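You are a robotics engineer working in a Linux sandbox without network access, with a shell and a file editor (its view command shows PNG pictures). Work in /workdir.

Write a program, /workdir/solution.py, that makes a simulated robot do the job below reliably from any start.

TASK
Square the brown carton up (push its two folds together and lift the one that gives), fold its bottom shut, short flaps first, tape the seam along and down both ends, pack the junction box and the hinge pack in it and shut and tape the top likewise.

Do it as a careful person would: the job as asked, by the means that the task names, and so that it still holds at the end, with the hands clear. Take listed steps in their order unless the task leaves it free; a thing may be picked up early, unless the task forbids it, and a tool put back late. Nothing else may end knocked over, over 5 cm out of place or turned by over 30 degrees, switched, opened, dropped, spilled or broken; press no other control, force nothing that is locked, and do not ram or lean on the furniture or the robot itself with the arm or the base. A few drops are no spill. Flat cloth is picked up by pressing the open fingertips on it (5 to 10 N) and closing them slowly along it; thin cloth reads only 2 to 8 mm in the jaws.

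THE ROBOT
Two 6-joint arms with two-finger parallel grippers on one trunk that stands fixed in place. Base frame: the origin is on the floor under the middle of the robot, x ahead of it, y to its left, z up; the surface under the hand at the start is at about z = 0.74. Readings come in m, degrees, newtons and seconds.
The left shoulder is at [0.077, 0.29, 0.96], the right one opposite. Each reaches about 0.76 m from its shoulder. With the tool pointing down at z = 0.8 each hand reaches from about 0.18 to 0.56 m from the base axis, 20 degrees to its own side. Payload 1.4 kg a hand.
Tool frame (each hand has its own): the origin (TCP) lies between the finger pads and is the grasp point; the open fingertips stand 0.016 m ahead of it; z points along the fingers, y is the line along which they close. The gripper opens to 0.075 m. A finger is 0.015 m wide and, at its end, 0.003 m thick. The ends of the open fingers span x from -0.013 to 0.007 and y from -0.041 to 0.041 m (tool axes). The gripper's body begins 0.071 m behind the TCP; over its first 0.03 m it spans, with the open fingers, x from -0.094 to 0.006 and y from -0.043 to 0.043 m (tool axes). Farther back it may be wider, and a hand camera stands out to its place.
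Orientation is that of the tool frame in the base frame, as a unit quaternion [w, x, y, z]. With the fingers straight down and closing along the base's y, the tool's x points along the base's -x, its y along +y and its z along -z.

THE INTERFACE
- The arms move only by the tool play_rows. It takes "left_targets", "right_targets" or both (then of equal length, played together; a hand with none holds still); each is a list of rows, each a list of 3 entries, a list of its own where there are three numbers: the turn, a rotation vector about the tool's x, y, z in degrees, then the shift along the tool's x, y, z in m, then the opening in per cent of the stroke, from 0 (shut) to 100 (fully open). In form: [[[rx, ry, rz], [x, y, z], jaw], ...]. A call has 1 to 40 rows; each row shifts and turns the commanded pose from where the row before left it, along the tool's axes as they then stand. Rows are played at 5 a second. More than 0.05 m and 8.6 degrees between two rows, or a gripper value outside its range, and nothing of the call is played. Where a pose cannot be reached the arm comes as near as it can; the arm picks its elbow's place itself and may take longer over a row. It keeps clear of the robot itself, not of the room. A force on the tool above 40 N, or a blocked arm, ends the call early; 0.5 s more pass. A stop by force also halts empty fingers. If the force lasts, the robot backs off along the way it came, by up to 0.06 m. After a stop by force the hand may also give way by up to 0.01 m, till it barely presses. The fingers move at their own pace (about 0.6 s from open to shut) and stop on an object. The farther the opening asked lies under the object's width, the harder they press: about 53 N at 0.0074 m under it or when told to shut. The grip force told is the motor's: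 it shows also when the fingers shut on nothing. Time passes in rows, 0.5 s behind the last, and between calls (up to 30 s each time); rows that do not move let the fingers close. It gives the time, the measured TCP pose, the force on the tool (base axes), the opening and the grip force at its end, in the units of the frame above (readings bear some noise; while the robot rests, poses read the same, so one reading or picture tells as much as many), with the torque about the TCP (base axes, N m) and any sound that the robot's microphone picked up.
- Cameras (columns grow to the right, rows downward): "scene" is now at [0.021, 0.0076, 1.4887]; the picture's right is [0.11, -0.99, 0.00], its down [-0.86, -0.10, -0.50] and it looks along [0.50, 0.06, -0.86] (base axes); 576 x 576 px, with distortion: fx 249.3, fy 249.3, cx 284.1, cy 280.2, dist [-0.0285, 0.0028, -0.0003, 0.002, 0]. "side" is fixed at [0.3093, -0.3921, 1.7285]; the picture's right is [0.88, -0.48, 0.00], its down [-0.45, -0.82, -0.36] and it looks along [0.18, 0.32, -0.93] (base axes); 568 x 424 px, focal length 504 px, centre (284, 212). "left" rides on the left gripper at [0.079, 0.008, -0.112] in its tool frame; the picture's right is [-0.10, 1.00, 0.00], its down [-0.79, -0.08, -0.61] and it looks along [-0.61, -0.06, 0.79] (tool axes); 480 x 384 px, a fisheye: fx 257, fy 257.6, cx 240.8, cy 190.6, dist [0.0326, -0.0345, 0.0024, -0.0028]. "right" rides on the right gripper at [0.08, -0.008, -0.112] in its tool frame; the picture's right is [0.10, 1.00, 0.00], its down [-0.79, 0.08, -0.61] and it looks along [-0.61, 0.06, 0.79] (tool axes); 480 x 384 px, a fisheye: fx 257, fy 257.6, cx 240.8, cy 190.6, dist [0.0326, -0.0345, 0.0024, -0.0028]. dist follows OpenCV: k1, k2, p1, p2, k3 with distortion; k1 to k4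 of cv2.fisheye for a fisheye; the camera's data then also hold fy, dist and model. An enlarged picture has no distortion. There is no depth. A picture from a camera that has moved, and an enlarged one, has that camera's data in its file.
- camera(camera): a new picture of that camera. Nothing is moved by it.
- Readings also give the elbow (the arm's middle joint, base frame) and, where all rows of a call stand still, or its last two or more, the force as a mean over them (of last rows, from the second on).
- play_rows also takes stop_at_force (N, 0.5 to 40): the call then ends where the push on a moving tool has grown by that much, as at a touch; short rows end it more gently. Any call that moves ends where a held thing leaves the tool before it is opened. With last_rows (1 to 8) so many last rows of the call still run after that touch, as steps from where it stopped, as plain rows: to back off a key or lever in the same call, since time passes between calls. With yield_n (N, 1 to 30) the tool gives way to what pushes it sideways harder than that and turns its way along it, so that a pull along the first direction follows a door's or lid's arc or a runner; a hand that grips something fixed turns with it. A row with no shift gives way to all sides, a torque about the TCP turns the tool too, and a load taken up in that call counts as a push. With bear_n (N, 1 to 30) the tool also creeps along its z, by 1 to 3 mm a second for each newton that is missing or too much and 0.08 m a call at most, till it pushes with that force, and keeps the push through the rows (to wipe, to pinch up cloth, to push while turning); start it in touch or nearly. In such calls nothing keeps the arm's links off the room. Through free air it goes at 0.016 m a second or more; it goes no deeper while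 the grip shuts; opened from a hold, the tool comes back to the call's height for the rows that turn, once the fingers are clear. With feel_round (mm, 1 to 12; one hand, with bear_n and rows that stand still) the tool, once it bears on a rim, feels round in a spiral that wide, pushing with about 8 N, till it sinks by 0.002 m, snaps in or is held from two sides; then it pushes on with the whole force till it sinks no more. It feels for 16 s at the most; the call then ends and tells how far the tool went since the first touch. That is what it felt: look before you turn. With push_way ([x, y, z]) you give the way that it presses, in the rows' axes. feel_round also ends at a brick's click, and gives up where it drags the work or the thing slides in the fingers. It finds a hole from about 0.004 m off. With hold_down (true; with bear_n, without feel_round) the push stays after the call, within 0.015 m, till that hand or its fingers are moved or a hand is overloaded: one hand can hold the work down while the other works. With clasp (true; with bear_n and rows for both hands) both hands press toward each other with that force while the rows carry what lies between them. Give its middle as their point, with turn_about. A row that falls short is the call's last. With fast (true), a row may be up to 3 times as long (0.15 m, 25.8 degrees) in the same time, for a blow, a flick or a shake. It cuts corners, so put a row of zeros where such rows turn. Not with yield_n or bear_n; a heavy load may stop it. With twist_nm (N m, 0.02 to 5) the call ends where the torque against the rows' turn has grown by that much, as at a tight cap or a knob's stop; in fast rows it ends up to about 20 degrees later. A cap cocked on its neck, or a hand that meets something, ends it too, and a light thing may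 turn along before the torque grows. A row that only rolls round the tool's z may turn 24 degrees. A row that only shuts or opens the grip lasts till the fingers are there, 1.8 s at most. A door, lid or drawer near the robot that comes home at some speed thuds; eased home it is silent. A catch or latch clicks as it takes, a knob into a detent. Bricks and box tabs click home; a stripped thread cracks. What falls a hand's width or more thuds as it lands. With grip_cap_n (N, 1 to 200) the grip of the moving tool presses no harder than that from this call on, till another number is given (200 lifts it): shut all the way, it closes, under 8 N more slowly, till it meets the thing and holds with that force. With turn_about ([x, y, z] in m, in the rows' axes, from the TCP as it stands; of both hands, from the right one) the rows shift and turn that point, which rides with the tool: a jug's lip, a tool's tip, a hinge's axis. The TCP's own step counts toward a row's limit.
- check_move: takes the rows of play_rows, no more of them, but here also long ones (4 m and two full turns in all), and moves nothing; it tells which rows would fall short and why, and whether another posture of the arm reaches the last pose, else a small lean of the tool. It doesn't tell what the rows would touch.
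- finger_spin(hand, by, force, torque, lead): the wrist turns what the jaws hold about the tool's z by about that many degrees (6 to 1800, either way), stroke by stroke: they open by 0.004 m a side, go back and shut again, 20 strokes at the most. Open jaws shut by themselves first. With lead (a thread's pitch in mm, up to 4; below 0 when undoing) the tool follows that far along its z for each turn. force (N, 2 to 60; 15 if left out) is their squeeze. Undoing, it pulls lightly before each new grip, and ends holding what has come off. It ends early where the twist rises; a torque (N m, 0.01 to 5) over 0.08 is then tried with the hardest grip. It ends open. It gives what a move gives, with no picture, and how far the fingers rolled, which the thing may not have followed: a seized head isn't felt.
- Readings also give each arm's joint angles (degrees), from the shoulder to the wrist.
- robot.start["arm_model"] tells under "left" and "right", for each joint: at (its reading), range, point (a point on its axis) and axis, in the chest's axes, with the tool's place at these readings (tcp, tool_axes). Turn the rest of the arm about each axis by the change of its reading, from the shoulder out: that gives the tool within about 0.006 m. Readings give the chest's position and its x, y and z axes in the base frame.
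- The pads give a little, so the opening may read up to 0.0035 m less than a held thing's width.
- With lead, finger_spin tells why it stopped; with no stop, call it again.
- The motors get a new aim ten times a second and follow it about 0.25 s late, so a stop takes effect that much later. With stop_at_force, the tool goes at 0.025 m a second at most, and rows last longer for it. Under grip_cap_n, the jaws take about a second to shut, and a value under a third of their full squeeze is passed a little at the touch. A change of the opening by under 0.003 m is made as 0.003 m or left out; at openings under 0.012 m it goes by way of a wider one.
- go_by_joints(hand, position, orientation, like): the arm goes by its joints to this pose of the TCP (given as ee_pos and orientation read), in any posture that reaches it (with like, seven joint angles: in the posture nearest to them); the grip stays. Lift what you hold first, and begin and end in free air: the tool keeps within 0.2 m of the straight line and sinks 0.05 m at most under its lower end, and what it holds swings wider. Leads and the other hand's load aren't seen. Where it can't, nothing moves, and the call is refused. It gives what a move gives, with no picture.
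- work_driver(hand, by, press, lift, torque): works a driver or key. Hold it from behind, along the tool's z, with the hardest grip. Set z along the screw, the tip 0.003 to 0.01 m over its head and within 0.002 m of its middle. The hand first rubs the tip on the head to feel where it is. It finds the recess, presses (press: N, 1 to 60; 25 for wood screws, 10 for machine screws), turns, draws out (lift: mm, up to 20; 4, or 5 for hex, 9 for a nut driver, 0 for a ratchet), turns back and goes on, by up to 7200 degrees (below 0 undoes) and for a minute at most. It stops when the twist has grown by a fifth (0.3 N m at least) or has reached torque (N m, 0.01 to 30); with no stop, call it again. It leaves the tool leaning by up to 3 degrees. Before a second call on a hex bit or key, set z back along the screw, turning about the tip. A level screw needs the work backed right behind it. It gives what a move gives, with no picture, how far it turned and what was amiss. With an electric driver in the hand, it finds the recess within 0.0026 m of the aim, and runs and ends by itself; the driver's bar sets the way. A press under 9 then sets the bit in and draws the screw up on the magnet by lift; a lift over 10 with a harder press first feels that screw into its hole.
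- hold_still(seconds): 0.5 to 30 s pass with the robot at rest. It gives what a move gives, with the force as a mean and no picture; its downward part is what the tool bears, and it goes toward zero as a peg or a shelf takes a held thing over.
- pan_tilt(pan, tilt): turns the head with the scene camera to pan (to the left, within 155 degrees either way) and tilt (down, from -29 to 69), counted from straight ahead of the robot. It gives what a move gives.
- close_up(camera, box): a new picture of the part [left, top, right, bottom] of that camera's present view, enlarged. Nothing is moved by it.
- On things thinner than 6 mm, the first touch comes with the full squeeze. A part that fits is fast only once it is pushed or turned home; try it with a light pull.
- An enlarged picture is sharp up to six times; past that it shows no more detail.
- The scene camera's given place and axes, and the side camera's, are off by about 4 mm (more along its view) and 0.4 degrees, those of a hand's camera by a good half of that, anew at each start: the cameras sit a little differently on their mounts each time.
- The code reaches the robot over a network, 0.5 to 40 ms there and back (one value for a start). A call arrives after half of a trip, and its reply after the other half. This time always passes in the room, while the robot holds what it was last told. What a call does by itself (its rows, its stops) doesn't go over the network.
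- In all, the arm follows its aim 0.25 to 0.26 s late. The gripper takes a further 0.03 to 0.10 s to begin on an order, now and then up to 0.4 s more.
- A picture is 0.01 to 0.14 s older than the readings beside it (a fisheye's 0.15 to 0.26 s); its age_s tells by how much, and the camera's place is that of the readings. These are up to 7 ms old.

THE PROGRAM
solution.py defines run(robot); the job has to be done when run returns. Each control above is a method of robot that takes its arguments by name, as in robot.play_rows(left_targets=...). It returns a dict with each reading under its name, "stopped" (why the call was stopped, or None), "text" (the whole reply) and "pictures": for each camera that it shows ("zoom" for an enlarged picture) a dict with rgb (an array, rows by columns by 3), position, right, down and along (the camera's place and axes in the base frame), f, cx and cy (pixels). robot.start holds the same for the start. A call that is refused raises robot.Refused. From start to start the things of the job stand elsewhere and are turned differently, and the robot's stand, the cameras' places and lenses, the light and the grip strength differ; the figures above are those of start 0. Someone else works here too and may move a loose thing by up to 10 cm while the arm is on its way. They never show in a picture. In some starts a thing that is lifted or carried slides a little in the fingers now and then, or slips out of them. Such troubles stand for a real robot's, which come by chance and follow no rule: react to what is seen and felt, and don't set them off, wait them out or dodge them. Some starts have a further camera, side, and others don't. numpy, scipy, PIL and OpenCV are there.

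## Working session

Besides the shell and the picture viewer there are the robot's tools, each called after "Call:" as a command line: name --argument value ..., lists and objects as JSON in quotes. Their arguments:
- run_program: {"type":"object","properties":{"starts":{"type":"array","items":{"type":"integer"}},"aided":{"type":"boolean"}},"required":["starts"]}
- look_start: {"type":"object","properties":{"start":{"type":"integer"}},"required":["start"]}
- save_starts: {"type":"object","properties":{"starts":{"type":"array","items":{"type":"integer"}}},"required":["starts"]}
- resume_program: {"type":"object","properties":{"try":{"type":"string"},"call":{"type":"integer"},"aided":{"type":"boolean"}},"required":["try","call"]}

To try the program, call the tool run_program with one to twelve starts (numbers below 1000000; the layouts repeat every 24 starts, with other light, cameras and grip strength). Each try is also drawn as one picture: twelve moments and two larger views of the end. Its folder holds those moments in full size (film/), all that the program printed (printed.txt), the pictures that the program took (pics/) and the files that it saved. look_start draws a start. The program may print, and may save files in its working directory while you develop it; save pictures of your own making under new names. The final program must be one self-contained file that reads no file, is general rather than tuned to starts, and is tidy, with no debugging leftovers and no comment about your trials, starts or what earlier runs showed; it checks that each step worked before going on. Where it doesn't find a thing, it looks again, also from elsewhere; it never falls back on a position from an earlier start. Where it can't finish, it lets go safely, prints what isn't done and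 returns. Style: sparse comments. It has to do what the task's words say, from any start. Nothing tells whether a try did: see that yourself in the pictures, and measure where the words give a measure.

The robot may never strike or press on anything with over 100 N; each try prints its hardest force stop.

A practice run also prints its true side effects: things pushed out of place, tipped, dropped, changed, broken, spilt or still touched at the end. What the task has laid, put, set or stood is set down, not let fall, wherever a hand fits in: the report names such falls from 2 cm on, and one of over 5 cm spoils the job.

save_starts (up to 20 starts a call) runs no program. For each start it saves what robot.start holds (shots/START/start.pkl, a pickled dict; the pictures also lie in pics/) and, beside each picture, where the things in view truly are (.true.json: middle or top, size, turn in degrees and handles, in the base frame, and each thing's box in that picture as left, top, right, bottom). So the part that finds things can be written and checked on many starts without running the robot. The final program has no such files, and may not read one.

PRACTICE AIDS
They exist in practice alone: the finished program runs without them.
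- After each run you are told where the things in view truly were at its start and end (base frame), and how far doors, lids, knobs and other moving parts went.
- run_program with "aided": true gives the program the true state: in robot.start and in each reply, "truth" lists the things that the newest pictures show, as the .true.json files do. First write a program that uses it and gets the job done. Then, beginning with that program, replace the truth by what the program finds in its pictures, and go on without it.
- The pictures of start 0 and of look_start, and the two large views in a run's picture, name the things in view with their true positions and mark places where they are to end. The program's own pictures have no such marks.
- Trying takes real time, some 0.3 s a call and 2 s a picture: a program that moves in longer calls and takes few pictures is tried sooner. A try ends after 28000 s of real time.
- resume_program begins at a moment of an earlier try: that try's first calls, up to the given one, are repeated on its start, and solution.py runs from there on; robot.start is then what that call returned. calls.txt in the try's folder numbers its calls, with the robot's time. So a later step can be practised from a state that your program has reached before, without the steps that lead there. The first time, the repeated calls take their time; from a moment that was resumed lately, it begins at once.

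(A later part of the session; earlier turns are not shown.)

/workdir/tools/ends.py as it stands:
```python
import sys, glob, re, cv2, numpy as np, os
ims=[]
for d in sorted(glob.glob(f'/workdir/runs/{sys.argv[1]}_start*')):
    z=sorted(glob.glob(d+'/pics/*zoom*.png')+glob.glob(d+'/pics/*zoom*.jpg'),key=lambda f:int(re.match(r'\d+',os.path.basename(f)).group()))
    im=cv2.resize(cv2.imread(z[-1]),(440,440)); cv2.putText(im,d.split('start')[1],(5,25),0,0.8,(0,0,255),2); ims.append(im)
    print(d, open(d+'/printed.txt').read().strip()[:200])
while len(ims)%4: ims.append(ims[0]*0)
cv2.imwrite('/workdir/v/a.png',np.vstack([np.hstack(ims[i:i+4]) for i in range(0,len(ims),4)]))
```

Call:
run_program --starts '[192,193,194,195,196,197,198,199,200,201,202,203]'

```text
start 192: the program ran to its end; ended at 1038 s after 597 calls; force stops 0; side effects: none; picture: runs/148_start192/film.png
truly, at the start (base frame, m): brown carton middle [0.459, -0.116, 0.746], turned -97.0 degrees; junction box middle [0.461, 0.146, 0.765], turned 44.0 degrees; brown carton inside top [0.42, -0.111, 0.818], turned -97.0 degrees; hinge pack middle [0.564, 0.109, 0.761], turned 101.0 degrees; brown carton front bottom flap middle [0.378, -0.106, 0.746], turned to 0.0 degrees (shut 90.0, open 0.0); brown carton back bottom flap middle [0.361, -0.245, 0.755], turned to 0.0 degrees (shut 90.0, open 0.0); brown carton left bottom flap middle [0.386, -0.077, 0.752], turned to 0.0 degrees (shut 90.0, open 0.0); brown carton left wall middle [0.463, -0.086, 0.752], turned to 2.0 degrees (shut 90.0, open 0.0); brown carton back wall middle [0.442, -0.255, 0.755], turned to 178.0 degrees (shut 90.0, open 0.0); brown carton left top flap middle [0.54, -0.096, 0.752], turned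 to 0.0 degrees (shut 90.0, open 0.0); brown carton front top flap middle [0.54, -0.126, 0.746], turned to 0.0 degrees (shut 90.0, open 0.0); brown carton back top flap middle [0.522, -0.265, 0.755], turned to 0.0 degrees (shut 90.0, open 0.0)
truly, at the end (base frame, m): brown carton middle [0.387, -0.019, 0.792], turned 77.0 degrees; junction box middle [0.411, -0.065, 0.772], turned 76.0 degrees; brown carton inside top [0.457, -0.036, 0.752], turned 77.0 degrees; hinge pack middle [0.486, -0.08, 0.768], turned -106.0 degrees
truly, parts that move: brown carton front bottom flap turns from 90 (shut) to 0 (open) degrees: 0 at the start, 0 to 90.3 on the way, 90 at the end; brown carton back bottom flap turns from 90 (shut) to 0 (open) degrees: 0 at the start, -39.5 to 90.4 on the way, 90 at the end; brown carton left bottom flap turns from 90 (shut) to 0 (open) degrees: 0 at the start, 0 to 101.8 on the way, 89.7 at the end; brown carton left wall turns from 90 (shut) to 0 (open) degrees: 2 at the start, 2 to 135 on the way, 88.6 at the end; brown carton back wall turns from 90 (shut) to 0 (open) degrees: 178 at the start, 45 to 178 on the way, 91.4 at the end; brown carton left top flap turns from 90 (shut) to 0 (open) degrees: 0 at the start, -2.1 to 107.8 on the way, 90 at the end; brown carton front top flap turns from 90 (shut) to 0 (open) degrees: 0 at the start, -3.5 to 90.4 on the way, 90.3 at the end; brown carton back top flap turns from 90 (shut) to 0 (open) degrees: 0 at the start, -1.2 to 90.3 on the way, 90.3 at the end

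start 193: the program ran to its end; ended at 1085 s after 622 calls; force stops 0; side effects: none; picture: runs/148_start193/film.png
truly, at the start (base frame, m): brown carton middle [0.501, -0.046, 0.738], turned -9.0 degrees; junction box middle [0.414, 0.223, 0.758], turned 120.0 degrees; brown carton inside top [0.495, -0.085, 0.81], turned -9.0 degrees; hinge pack middle [0.539, 0.303, 0.754], turned -166.0 degrees; brown carton left top flap middle [0.484, 0.035, 0.745], turned to 0.0 degrees (shut 90.0, open 0.0); brown carton front top flap middle [0.514, 0.034, 0.738], turned to 0.0 degrees (shut 90.0, open 0.0); brown carton left wall middle [0.471, -0.041, 0.745], turned to 2.0 degrees (shut 90.0, open 0.0); brown carton back top flap middle [0.652, 0.011, 0.747], turned to 0.0 degrees (shut 90.0, open 0.0); brown carton left bottom flap middle [0.459, -0.118, 0.745], turned to 0.0 degrees (shut 90.0, open 0.0); brown carton front bottom flap middle [0.488, -0.126, 0.738], turned to 0.0 degrees (shut 90.0, open 0.0)
truly, at the end (base frame, m): brown carton middle [0.443, -0.01, 0.784], turned 64.0 degrees; junction box middle [0.459, -0.056, 0.765], turned -114.0 degrees; brown carton inside top [0.507, -0.042, 0.744], turned 64.0 degrees; hinge pack middle [0.527, -0.087, 0.761], turned -114.0 degrees
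truly, parts that move: brown carton left top flap turns from 90 (shut) to 0 (open) degrees: 0 at the start, -3.9 to 97.4 on the way, 90 at the end; brown carton front top flap turns from 90 (shut) to 0 (open) degrees: 0 at the start, -1.3 to 90.4 on the way, 90.3 at the end; brown carton left wall turns from 90 (shut) to 0 (open) degrees: 2 at the start, 2 to 135 on the way, 87.2 at the end; brown carton back top flap turns from 90 (shut) to 0 (open) degrees: 0 at the start, -17 to 90.4 on the way, 90.3 at the end; brown carton left bottom flap turns from 90 (shut) to 0 (open) degrees: 0 at the start, 0 to 100.8 on the way, 89.7 at the end; brown carton front bottom flap turns from 90 (shut) to 0 (open) degrees: 0 at the start, -0.5 to 90.4 on the way, 90 at the end; brown carton back bottom flap turns from 90 (shut) to 0 (open) degrees: 0 at the start, -38.2 to 90.4 on the way, 90 at the end; brown carton back wall turns from 90 (shut) to 0 (open) degrees: 178 at the start, 45 to 178 on the way, 92.8 at the end

start 194: the program ran to its end; ended at 1039 s after 603 calls; force stops 0; side effects: none; picture: runs/148_start194/film.png
truly, at the start (base frame, m): brown carton middle [0.451, -0.108, 0.741], turned -91.0 degrees; junction box middle [0.464, 0.092, 0.76], turned -3.0 degrees; brown carton inside top [0.411, -0.108, 0.813], turned -91.0 degrees; hinge pack middle [0.573, 0.054, 0.756], turned 57.0 degrees; brown carton back bottom flap middle [0.368, -0.247, 0.75], turned to 0.0 degrees (shut 90.0, open 0.0); brown carton back wall middle [0.449, -0.248, 0.75], turned to 178.0 degrees (shut 90.0, open 0.0); brown carton front bottom flap middle [0.37, -0.107, 0.741], turned to 0.0 degrees (shut 90.0, open 0.0); brown carton left bottom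 flap middle [0.374, -0.077, 0.747], turned to 0.0 degrees (shut 90.0, open 0.0); brown carton left wall middle [0.451, -0.078, 0.747], turned to 2.0 degrees (shut 90.0, open 0.0); brown carton back top flap middle [0.53, -0.249, 0.75], turned to 0.0 degrees (shut 90.0, open 0.0); brown carton front top flap middle [0.532, -0.109, 0.741], turned to 0.0 degrees (shut 90.0, open 0.0); brown carton left top flap middle [0.529, -0.079, 0.747], turned to 0.0 degrees (shut 90.0, open 0.0); red tape gun middle [0.415, -0.498, 0.768], turned 11.0 degrees; leaflet middle [0.757, -0.242, 0.872], turned -103.0 degrees
truly, at the end (base frame, m): brown carton middle [0.388, -0.012, 0.787], turned 71.0 degrees; junction box middle [0.407, -0.06, 0.767], turned 69.0 degrees; brown carton inside top [0.456, -0.036, 0.747], turned 71.0 degrees; hinge pack middle [0.477, -0.08, 0.763], turned 74.0 degrees; red tape gun middle [0.429, -0.509, 0.768], turned 12.0 degrees
truly, parts that move: brown carton back bottom flap turns from 90 (shut) to 0 (open) degrees: 0 at the start, -27.9 to 90.4 on the way, 90 at the end; brown carton back wall turns from 90 (shut) to 0 (open) degrees: 178 at the start, 45 to 178 on the way, 91.1 at the end; brown carton front bottom flap turns from 90 (shut) to 0 (open) degrees: 0 at the start, -0.3 to 90.3 on the way, 90 at the end; brown carton left bottom flap turns from 90 (shut) to 0 (open) degrees: 0 at the start, 0 to 100.5 on the way, 89.7 at the end; brown carton left wall turns from 90 (shut) to 0 (open) degrees: 2 at the start, 2 to 135 on the way, 88.9 at the end; brown carton back top flap turns from 90 (shut) to 0 (open) degrees: 0 at the start, -3.6 to 90.3 on the way, 90.3 at the end; brown carton front top flap turns from 90 (shut)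 to 0 (open) degrees: 0 at the start, -5 to 90.4 on the way, 90.3 at the end; brown carton left top flap turns from 90 (shut) to 0 (open) degrees: 0 at the start, -3.5 to 95.3 on the way, 90 at the end

start 195: the program ran to its end; ended at 1045 s after 603 calls; force stops 0; side effects: none; picture: runs/148_start195/film.png
truly, at the start (base frame, m): brown carton middle [0.521, -0.123, 0.75], turned -80.0 degrees; junction box middle [0.492, 0.115, 0.77], turned 33.0 degrees; brown carton inside top [0.482, -0.13, 0.822], turned -80.0 degrees; hinge pack middle [0.594, 0.157, 0.766], turned -89.0 degrees; brown carton front bottom flap middle [0.441, -0.137, 0.75], turned to 0.0 degrees (shut 90.0, open 0.0); brown carton left bottom flap middle [0.44, -0.107, 0.757], turned to 0.0 degrees (shut 90.0, open 0.0); brown carton back bottom flap middle [0.466, -0.275, 0.759], turned to 0.0 degrees (shut 90.0, open 0.0); brown carton left wall middle [0.516, -0.093, 0.757], turned to 2.0 degrees (shut 90.0, open 0.0); brown carton back wall middle [0.546, -0.261, 0.759], turned to 178.0 degrees (shut 90.0, open 0.0); brown carton left top flap middle [0.592, -0.08, 0.757], turned to 0.0 degrees (shut 90.0, open 0.0); brown carton front top flap middle [0.601, -0.109, 0.75], turned to 0.0 degrees (shut 90.0, open 0.0); brown carton back top flap middle [0.626, -0.246, 0.759], turned to 0.0 degrees (shut 90.0, open 0.0); red tape gun middle [0.562, -0.5, 0.778], turned -12.0 degrees
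truly, at the end (base frame, m): brown carton middle [0.423, -0.027, 0.796], turned 78.0 degrees; junction box middle [0.449, -0.066, 0.777], turned 77.0 degrees; brown carton inside top [0.493, -0.042, 0.756], turned 78.0 degrees; hinge pack middle [0.523, -0.071, 0.772], turned 81.0 degrees
truly, parts that move: brown carton front bottom flap turns from 90 (shut) to 0 (open) degrees: 0 at the start, -0.5 to 90.4 on the way, 90 at the end; brown carton left bottom flap turns from 90 (shut) to 0 (open) degrees: 0 at the start, 0 to 99.9 on the way, 89.7 at the end; brown carton back bottom flap turns from 90 (shut) to 0 (open) degrees: 0 at the start, -21.9 to 90.4 on the way, 90 at the end; brown carton left wall turns from 90 (shut) to 0 (open) degrees: 2 at the start, 2 to 135 on the way, 88.3 at the end; brown carton back wall turns from 90 (shut) to 0 (open) degrees: 178 at the start, 45 to 178 on the way, 91.7 at the end; brown carton left top flap turns from 90 (shut) to 0 (open) degrees: 0 at the start, -3.2 to 108.5 on the way, 90 at the end; brown carton front top flap turns from 90 (shut) to 0 (open) degrees: 0 at the start, -4.8 to 90.4 on the way, 90.3 at the end; brown carton back top flap turns from 90 (shut) to 0 (open) degrees: 0 at the start, -3.3 to 90.4 on the way, 90.3 at the end

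start 196: the program ran to its end; ended at 1030 s after 602 calls; force stops 0; side effects: none; picture: runs/148_start196/film.png
truly, at the start (base frame, m): brown carton middle [0.497, -0.076, 0.736], turned -59.0 degrees; junction box middle [0.411, 0.196, 0.755], turned -165.0 degrees; brown carton inside top [0.463, -0.096, 0.808], turned -59.0 degrees; hinge pack middle [0.579, 0.193, 0.751], turned -120.0 degrees; brown carton left bottom flap middle [0.415, -0.09, 0.742], turned to 0.0 degrees (shut 90.0, open 0.0); brown carton front bottom flap middle [0.427, -0.118, 0.736], turned to 0.0 degrees (shut 90.0, open 0.0); brown carton left wall middle [0.481, -0.05, 0.742], turned to 2.0 degrees (shut 90.0, open 0.0); brown carton back bottom flap middle [0.499, -0.238, 0.745], turned to 0.0 degrees (shut 90.0, open 0.0); brown carton back wall middle [0.569, -0.196, 0.745], turned to 178.0 degrees (shut 90.0, open 0.0); brown carton left top flap middle [0.548, -0.01, 0.742], turned to 0.0 degrees (shut 90.0, open 0.0); brown carton front top flap middle [0.567, -0.034, 0.736], turned to 0.0 degrees (shut 90.0, open 0.0); brown carton back top flap middle [0.638, -0.154, 0.745], turned to 0.0 degrees (shut 90.0, open 0.0); red tape gun middle [0.558, -0.368, 0.763], turned -9.0 degrees
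truly, at the end (base frame, m): brown carton middle [0.437, -0.011, 0.782], turned 66.0 degrees; junction box middle [0.454, -0.056, 0.762], turned -114.0 degrees; brown carton inside top [0.503, -0.04, 0.742], turned 66.0 degrees; hinge pack middle [0.526, -0.083, 0.758], turned 69.0 degrees
truly, parts that move: brown carton left bottom flap turns from 90 (shut) to 0 (open) degrees: 0 at the start, 0 to 98 on the way, 89.7 at the end; brown carton front bottom flap turns from 90 (shut) to 0 (open) degrees: 0 at the start, 0 to 90.3 on the way, 90 at the end; brown carton left wall turns from 90 (shut) to 0 (open) degrees: 2 at the start, 2 to 135 on the way, 88.3 at the end; brown carton back bottom flap turns from 90 (shut) to 0 (open) degrees: 0 at the start, -41.5 to 90.4 on the way, 90 at the end; brown carton back wall turns from 90 (shut) to 0 (open) degrees: 178 at the start, 45 to 178 on the way, 91.7 at the end; brown carton left top flap turns from 90 (shut) to 0 (open) degrees: 0 at the start, -2.3 to 95.7 on the way, 90 at the end; brown carton front top flap turns from 90 (shut) to 0 (open) degrees: 0 at the start, -2.9 to 90.4 on the way, 90.3 at the end; brown carton back top flap turns from 90 (shut) to 0 (open) degrees: 0 at the start, -1.5 to 90.4 on the way, 90.3 at the end

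start 197: the program ran to its end; ended at 1062 s after 624 calls; force stops 0; side effects: none; picture: runs/148_start197/film.png
truly, at the start (base frame, m): brown carton middle [0.451, -0.142, 0.742], turned -101.0 degrees; junction box middle [0.484, 0.085, 0.761], turned 159.0 degrees; brown carton inside top [0.412, -0.134, 0.814], turned -101.0 degrees; hinge pack middle [0.627, 0.098, 0.757], turned -151.0 degrees; brown carton back bottom flap middle [0.343, -0.263, 0.751], turned to 0.0 degrees (shut 90.0, open 0.0); brown carton front bottom flap middle [0.371, -0.126, 0.742], turned to 0.0 degrees (shut 90.0, open 0.0); brown carton back wall middle [0.423, -0.279, 0.751], turned to 178.0 degrees (shut 90.0, open 0.0); brown carton left bottom flap middle [0.381, -0.097, 0.748], turned to 0.0 degrees (shut 90.0, open 0.0); brown carton left wall middle [0.457, -0.113, 0.748], turned to 2.0 degrees (shut 90.0, open 0.0); brown carton back top flap middle [0.503, -0.295, 0.751], turned to 0.0 degrees (shut 90.0, open 0.0); brown carton front top flap middle [0.531, -0.158, 0.742], turned to 0.0 degrees (shut 90.0, open 0.0); brown carton left top flap middle [0.533, -0.128, 0.748], turned to 0.0 degrees (shut 90.0, open 0.0); red tape gun middle [0.431, -0.527, 0.769], turned -1.0 degrees
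truly, at the end (base frame, m): brown carton middle [0.4, -0.005, 0.787], turned 64.0 degrees; junction box middle [0.413, -0.055, 0.768], turned -118.0 degrees; brown carton inside top [0.465, -0.036, 0.748], turned 64.0 degrees; hinge pack middle [0.486, -0.085, 0.764], turned -113.0 degrees; red tape gun middle [0.44, -0.536, 0.769], turned -1.0 degrees
truly, parts that move: brown carton back bottom flap turns from 90 (shut) to 0 (open) degrees: 0 at the start, -40.5 to 90.4 on the way, 90 at the end; brown carton front bottom flap turns from 90 (shut) to 0 (open) degrees: 0 at the start, -0.1 to 90.3 on the way, 90 at the end; brown carton back wall turns from 90 (shut) to 0 (open) degrees: 178 at the start, 45 to 178 on the way, 90.9 at the end; brown carton left bottom flap turns from 90 (shut) to 0 (open) degrees: 0 at the start, 0 to 106.3 on the way, 89.7 at the end; brown carton left wall turns from 90 (shut) to 0 (open) degrees: 2 at the start, 2 to 135 on the way, 89.1 at the end; brown carton back top flap turns from 90 (shut) to 0 (open) degrees: 0 at the start, -12.9 to 90.4 on the way, 90.3 at the end; brown carton front top flap turns from 90 (shut) to 0 (open) degrees: 0 at the start, -5.6 to 90.4 on the way, 90.3 at the end; brown carton left top flap turns from 90 (shut) to 0 (open) degrees: 0 at the start, -3.4 to 103.4 on the way, 90 at the end

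start 198: the program ran to its end; ended at 1176 s after 673 calls; force stops 0; side effects: none; picture: runs/148_start198/film.png
truly, at the start (base frame, m): brown carton middle [0.535, -0.228, 0.748], turned -124.0 degrees; junction box middle [0.564, -0.003, 0.768], turned -119.0 degrees; brown carton inside top [0.502, -0.206, 0.82], turned -124.0 degrees; hinge pack middle [0.673, -0.049, 0.764], turned -93.0 degrees; brown carton back bottom flap middle [0.389, -0.299, 0.757], turned to 0.0 degrees (shut 90.0, open 0.0); brown carton right bottom flap middle [0.376, -0.326, 0.751], turned to -0.0 degrees (shut 90.0, open 0.0); brown carton front bottom flap middle [0.467, -0.183, 0.748], turned to 0.0 degrees (shut 90.0, open 0.0); brown carton back wall middle [0.457, -0.344, 0.757], turned to 178.0 degrees (shut 90.0, open 0.0); brown carton left bottom flap middle [0.487, -0.16, 0.755], turned to 0.0 degrees (shut 90.0, open 0.0); brown carton left wall middle [0.551, -0.202, 0.755], turned to 2.0 degrees (shut 90.0, open 0.0); brown carton back top flap middle [0.525, -0.389, 0.757], turned to 0.0 degrees (shut 90.0, open 0.0); brown carton front top flap middle [0.602, -0.272, 0.748], turned to 0.0 degrees (shut 90.0, open 0.0); brown carton left top flap middle [0.616, -0.245, 0.755], turned to 0.0 degrees (shut 90.0, open 0.0)
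truly, at the end (base frame, m): brown carton middle [0.421, -0.023, 0.794], turned 77.0 degrees; junction box middle [0.446, -0.053, 0.774], turned 76.0 degrees; brown carton inside top [0.491, -0.04, 0.754], turned 77.0 degrees; hinge pack middle [0.519, -0.08, 0.771], turned 79.0 degrees
truly, parts that move: brown carton back bottom flap turns from 90 (shut) to 0 (open) degrees: 0 at the start, -29.3 to 90.4 on the way, 90 at the end; brown carton right bottom flap turns from 90 (shut) to 0 (open) degrees: -0 at the start, -0 to 154.9 on the way, 89.7 at the end; brown carton front bottom flap turns from 90 (shut) to 0 (open) degrees: 0 at the start, -0.4 to 90.4 on the way, 90 at the end; brown carton back wall turns from 90 (shut) to 0 (open) degrees: 178 at the start, 45 to 178 on the way, 91.6 at the end; brown carton left bottom flap turns from 90 (shut) to 0 (open) degrees: 0 at the start, 0 to 97.3 on the way, 89.7 at the end; brown carton left wall turns from 90 (shut) to 0 (open) degrees: 2 at the start, 2 to 135 on the way, 88.4 at the end; brown carton back top flap turns from 90 (shut) to 0 (open) degrees: 0 at the start, -3.5 to 90.4 on the way, 90.3 at the end; brown carton front top flap turns from 90 (shut) to 0 (open) degrees: 0 at the start, -8.6 to 90.4 on the way, 90.3 at the end

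start 199: the program ran to its end; ended at 1353 s after 748 calls; force stops 0; side effects: none; picture: runs/148_start199/film.png
truly, at the start (base frame, m): brown carton middle [0.533, -0.285, 0.743], turned -92.0 degrees; junction box middle [0.502, -0.074, 0.763], turned 105.0 degrees; brown carton inside top [0.494, -0.283, 0.815], turned -92.0 degrees; hinge pack middle [0.654, -0.031, 0.759], turned 84.0 degrees; brown carton back bottom flap middle [0.447, -0.422, 0.752], turned to 0.0 degrees (shut 90.0, open 0.0); brown carton front bottom flap middle [0.452, -0.282, 0.743], turned to 0.0 degrees (shut 90.0, open 0.0); brown carton left bottom flap middle [0.457, -0.252, 0.75], turned to 0.0 degrees (shut 90.0, open 0.0); brown carton back wall middle [0.528, -0.425, 0.752], turned to 178.0 degrees (shut 90.0, open 0.0); brown carton left wall middle [0.535, -0.255, 0.75], turned to 2.0 degrees (shut 90.0, open 0.0); brown carton back top flap middle [0.609, -0.428, 0.752], turned to 0.0 degrees (shut 90.0, open 0.0); brown carton front top flap middle [0.615, -0.288, 0.743], turned to 0.0 degrees (shut 90.0, open 0.0); brown carton left top flap middle [0.612, -0.258, 0.75], turned to 0.0 degrees (shut 90.0, open 0.0); red tape gun middle [0.501, -0.681, 0.771], turned -18.0 degrees
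truly, at the end (base frame, m): brown carton middle [0.465, -0.043, 0.789], turned 67.0 degrees; junction box middle [0.484, -0.071, 0.769], turned -113.0 degrees; brown carton inside top [0.531, -0.071, 0.749], turned 67.0 degrees; hinge pack middle [0.557, -0.105, 0.765], turned -111.0 degrees
truly, parts that move: brown carton back bottom flap turns from 90 (shut) to 0 (open) degrees: 0 at the start, -36.6 to 90.4 on the way, 90 at the end; brown carton front bottom flap turns from 90 (shut) to 0 (open) degrees: 0 at the start, -0.2 to 90.4 on the way, 90 at the end; brown carton left bottom flap turns from 90 (shut) to 0 (open) degrees: 0 at the start, 0 to 90.8 on the way, 89.7 at the end; brown carton back wall turns from 90 (shut) to 0 (open) degrees: 178 at the start, 45 to 178 on the way, 92.8 at the end; brown carton left wall turns from 90 (shut) to 0 (open) degrees: 2 at the start, 2 to 135 on the way, 87.2 at the end; brown carton back top flap turns from 90 (shut) to 0 (open) degrees: 0 at the start, -5.2 to 90.4 on the way, 90.3 at the end; brown carton front top flap turns from 90 (shut) to 0 (open) degrees: 0 at the start, -5.8 to 90.4 on the way, 90.3 at the end; brown carton left top flap turns from 90 (shut) to 0 (open) degrees: 0 at the start, -2.4 to 94.4 on the way, 90 at the end

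start 200: the program ran to its end; ended at 1110 s after 645 calls; force stops 0; side effects: none; picture: runs/148_start200/film.png
truly, at the start (base frame, m): brown carton middle [0.415, 0.121, 0.733], turned -33.0 degrees; junction box middle [0.337, 0.323, 0.752], turned -11.0 degrees; brown carton inside top [0.393, 0.088, 0.805], turned -33.0 degrees; hinge pack middle [0.438, 0.363, 0.748], turned -83.0 degrees; brown carton left top flap middle [0.432, 0.202, 0.739], turned to 0.0 degrees (shut 90.0, open 0.0); brown carton front top flap middle [0.459, 0.189, 0.733], turned to 0.0 degrees (shut 90.0, open 0.0); brown carton left wall middle [0.389, 0.137, 0.739], turned to 2.0 degrees (shut 90.0, open 0.0); brown carton left bottom flap middle [0.347, 0.073, 0.739], turned to 0.0 degrees (shut 90.0, open 0.0); brown carton front bottom flap middle [0.37, 0.053, 0.733], turned to 0.0 degrees (shut 90.0, open 0.0); red tape gun middle [0.572, -0.28, 0.76], turned 27.0 degrees; brown carton back top flap middle [0.576, 0.111, 0.742], turned to 0.0 degrees (shut 90.0, open 0.0); brown carton back wall middle [0.531, 0.044, 0.742], turned to 178.0 degrees (shut 90.0, open 0.0); brown carton back bottom flap middle [0.486, -0.024, 0.742], turned to 0.0 degrees (shut 90.0, open 0.0); brown carton right bottom flap middle [0.514, -0.038, 0.735], turned to -0.0 degrees (shut 90.0, open 0.0)
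truly, at the end (base frame, m): brown carton middle [0.417, 0.045, 0.779], turned 74.0 degrees; junction box middle [0.444, 0.02, 0.759], turned 77.0 degrees; brown carton inside top [0.486, 0.025, 0.739], turned 74.0 degrees; hinge pack middle [0.516, -0.024, 0.755], turned -104.0 degrees
truly, parts that move: brown carton left top flap turns from 90 (shut) to 0 (open) degrees: 0 at the start, -3.1 to 94.8 on the way, 90 at the end; brown carton front top flap turns from 90 (shut) to 0 (open) degrees: 0 at the start, -0.3 to 90.4 on the way, 90.3 at the end; brown carton left wall turns from 90 (shut) to 0 (open) degrees: 2 at the start, 2 to 135 on the way, 87.4 at the end; brown carton left bottom flap turns from 90 (shut) to 0 (open) degrees: 0 at the start, 0 to 97.1 on the way, 89.7 at the end; brown carton front bottom flap turns from 90 (shut) to 0 (open) degrees: 0 at the start, -0.1 to 90.4 on the way, 90 at the end; brown carton back top flap turns from 90 (shut) to 0 (open) degrees: 0 at the start, -14.3 to 90.4 on the way, 90.3 at the end; brown carton back wall turns from 90 (shut) to 0 (open) degrees: 178 at the start, 45 to 178 on the way, 92.6 at the end; brown carton back bottom flap turns from 90 (shut) to 0 (open) degrees: 0 at the start, -36.9 to 90.4 on the way, 90 at the end

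start 201: the program ran to its end; ended at 1036 s after 603 calls; force stops 0; side effects: none; picture: runs/148_start201/film.png
truly, at the start (base frame, m): junction box middle [0.472, 0.145, 0.767], turned 92.0 degrees; brown carton inside top [0.461, -0.028, 0.82], turned -104.0 degrees; hinge pack middle [0.566, 0.19, 0.763], turned -95.0 degrees; red tape gun middle [0.518, -0.466, 0.775], turned 9.0 degrees; brown carton right bottom flap middle [0.384, -0.184, 0.75], turned to -0.0 degrees (shut 90.0, open 0.0); brown carton back bottom flap middle [0.387, -0.154, 0.757], turned to 0.0 degrees (shut 90.0, open 0.0); brown carton back wall middle [0.466, -0.174, 0.757], turned to 178.0 degrees (shut 90.0, open 0.0)
truly, at the end (base frame, m): brown carton middle [0.385, -0.021, 0.793], turned 79.0 degrees; junction box middle [0.411, -0.06, 0.774], turned -104.0 degrees; brown carton inside top [0.456, -0.035, 0.754], turned 79.0 degrees; hinge pack middle [0.481, -0.084, 0.77], turned 79.0 degrees
truly, parts that move: brown carton right bottom flap turns from 90 (shut) to 0 (open) degrees: -0 at the start, -0.1 to 153.1 on the way, 89.7 at the end; brown carton back bottom flap turns from 90 (shut) to 0 (open) degrees: 0 at the start, -36.3 to 90.3 on the way, 90 at the end; brown carton back wall turns from 90 (shut) to 0 (open) degrees: 178 at the start, 45 to 178 on the way, 91.7 at the end; brown carton left bottom flap turns from 90 (shut) to 0 (open) degrees: 0 at the start, 0 to 104.9 on the way, 89.7 at the end; brown carton back top flap turns from 90 (shut) to 0 (open) degrees: 0 at the start, -2.7 to 90.3 on the way, 90.3 at the end; brown carton left wall turns from 90 (shut) to 0 (open) degrees: 2 at the start, 2 to 135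 on the way, 88.3 at the end; brown carton front bottom flap turns from 90 (shut) to 0 (open) degrees: 0 at the start, -2.1 to 90.3 on the way, 90 at the end; brown carton left top flap turns from 90 (shut) to 0 (open) degrees: 0 at the start, -4.5 to 106.3 on the way, 90 at the end

start 202: the program ran to its end; ended at 972 s after 579 calls; force stops 0; side effects: none; picture: runs/148_start202/film.png
truly, at the start (base frame, m): brown carton middle [0.485, -0.015, 0.745], turned -84.0 degrees; junction box middle [0.399, 0.188, 0.764], turned -84.0 degrees; brown carton inside top [0.446, -0.019, 0.817], turned -84.0 degrees; hinge pack middle [0.544, 0.283, 0.76], turned 23.0 degrees; red tape gun middle [0.555, -0.399, 0.772], turned 6.0 degrees; brown carton back bottom flap middle [0.418, -0.162, 0.754], turned to 0.0 degrees (shut 90.0, open 0.0); brown carton back wall middle [0.499, -0.154, 0.754], turned to 178.0 degrees (shut 90.0, open 0.0)
truly, at the end (base frame, m): brown carton middle [0.423, -0.011, 0.79], turned 67.0 degrees; junction box middle [0.44, -0.056, 0.771], turned 66.0 degrees; brown carton inside top [0.489, -0.04, 0.751], turned 67.0 degrees; hinge pack middle [0.516, -0.082, 0.767], turned 68.0 degrees
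truly, parts that move: brown carton back bottom flap turns from 90 (shut) to 0 (open) degrees: 0 at the start, -35.7 to 90.4 on the way, 90 at the end; brown carton back wall turns from 90 (shut) to 0 (open) degrees: 178 at the start, 45 to 178 on the way, 92.7 at the end; brown carton left wall turns from 90 (shut) to 0 (open) degrees: 2 at the start, 2 to 135 on the way, 87.3 at the end; brown carton left bottom flap turns from 90 (shut) to 0 (open) degrees: 0 at the start, 0 to 102.5 on the way, 89.7 at the end; brown carton front bottom flap turns from 90 (shut) to 0 (open) degrees: 0 at the start, -0.5 to 90.3 on the way, 90 at the end; brown carton left top flap turns from 90 (shut) to 0 (open) degrees: 0 at the start, -1.8 to 97.7 on the way, 90 at the end; brown carton front top flap turns from 90 (shut) to 0 (open) degrees: 0 at the start, -4 to 90.4 on the way, 90.3 at the end; brown carton back top flap turns from 90 (shut) to 0 (open) degrees: 0 at the start, -1.8 to 90.3 on the way, 90.3 at the end

start 203: the program ran to its end; ended at 436 s after 238 calls; force stops 0; side effects: tape gun on the floor; picture: runs/148_start203/film.png
truly, at the start (base frame, m): brown carton middle [0.356, -0.25, 0.738], turned -115.0 degrees; junction box middle [0.441, 0.071, 0.757], turned -9.0 degrees; brown carton inside top [0.32, -0.233, 0.81], turned -115.0 degrees; hinge pack middle [0.548, 0.014, 0.753], turned 42.0 degrees; brown carton left wall middle [0.369, -0.223, 0.744], turned to 2.0 degrees (shut 90.0, open 0.0); brown carton back wall middle [0.297, -0.377, 0.747], turned to 178.0 degrees (shut 90.0, open 0.0); brown carton front bottom flap middle [0.283, -0.216, 0.738], turned to 0.0 degrees (shut 90.0, open 0.0); brown carton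 left bottom flap middle [0.299, -0.19, 0.744], turned to 0.0 degrees (shut 90.0, open 0.0); brown carton front top flap middle [0.43, -0.285, 0.738], turned to 0.0 degrees (shut 90.0, open 0.0); brown carton left top flap middle [0.439, -0.256, 0.744], turned to 0.0 degrees (shut 90.0, open 0.0); brown carton back bottom flap middle [0.223, -0.342, 0.747], turned to 0.0 degrees (shut 90.0, open 0.0); brown carton back top flap middle [0.37, -0.411, 0.747], turned to 0.0 degrees (shut 90.0, open 0.0); red tape gun middle [0.371, -0.604, 0.765], turned -24.0 degrees; leaflet middle [0.698, -0.281, 0.869], turned -107.0 degrees
truly, at the end (base frame, m): brown carton middle [0.401, -0.023, 0.853], turned -109.0 degrees; junction box middle [0.479, 0.267, 0.757], turned -3.0 degrees; brown carton inside top [0.469, -0.046, 0.892], turned -109.0 degrees; hinge pack middle [0.59, 0.182, 0.753], turned -13.0 degrees
truly, parts that move: brown carton left wall turns from 90 (shut) to 0 (open) degrees: 2 at the start, 2 to 135 on the way, 88 at the end; brown carton back wall turns from 90 (shut) to 0 (open) degrees: 178 at the start, 45 to 178 on the way, 92 at the end; brown carton front bottom flap turns from 90 (shut) to 0 (open) degrees: 0 at the start, -0.2 to 90.3 on the way, 52.6 at the end; brown carton left bottom flap turns from 90 (shut) to 0 (open) degrees: 0 at the start, 0 to 102.2 on the way, 88.4 at the end; brown carton front top flap turns from 90 (shut) to 0 (open) degrees: 0 at the start, -1.4 to 4.5 on the way, 0.3 at the end; brown carton left top flap turns from 90 (shut) to 0 (open) degrees: 0 at the start, -3.1 to 0 on the way, -1.1 at the end; brown carton back bottom flap turns from 90 (shut) to 0 (open) degrees: 0 at the start, -29.1 to 90.3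 on the way, 53.2 at the end; brown carton back top flap turns from 90 (shut) to 0 (open) degrees: 0 at the start, -3.2 to 2.4 on the way, 0.9 at the end
Stopped because the tape gun is not to be seen. Not done: shut and tape the bottom, turn the carton over, pack the goods, shut and tape the top.
```

```bash
cd /workdir; python3 tools/ends.py 148; for d in runs/148_*; do echo $d $(grep -c go_by_joints $d/calls.txt); done; grep -n -B6 -A6 go_by_joints runs/148_start203/calls.txt | cut -c1-220 | head -60
```

```text
/workdir/runs/148_start192 
/workdir/runs/148_start193 
/workdir/runs/148_start194 
/workdir/runs/148_start195 
/workdir/runs/148_start196 
/workdir/runs/148_start197 
/workdir/runs/148_start198 
/workdir/runs/148_start199 
/workdir/runs/148_start200 
/workdir/runs/148_start201 
/workdir/runs/148_start202 
/workdir/runs/148_start203 Stopped because the tape gun is not to be seen. Not done: shut and tape the bottom, turn the carton over, pack the goods, shut and tape the top.
runs/148_start192 0
runs/148_start193 0
runs/148_start194 0
runs/148_start195 0
runs/148_start196 0
runs/148_start197 2
runs/148_start198 2
runs/148_start199 1
runs/148_start200 2
runs/148_start201 0
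runs/148_start202 0
runs/148_start203 2
212-212 392.5 s close_up
213-213 393.6 s play_rows
214-214 398.4 s play_rows
215-215 400.1 s play_rows
216-216 401.2 s play_rows
217-217 405.7 s play_rows
218:218 406.4 s go_by_joints
219:219 407.1 s go_by_joints
220-220 407.8 s play_rows
221-221 409.5 s play_rows
222-222 410.2 s play_rows
223-223 411.8 s play_rows
224-224 415.0 s play_rows
225-225 415.0 s close_up
```

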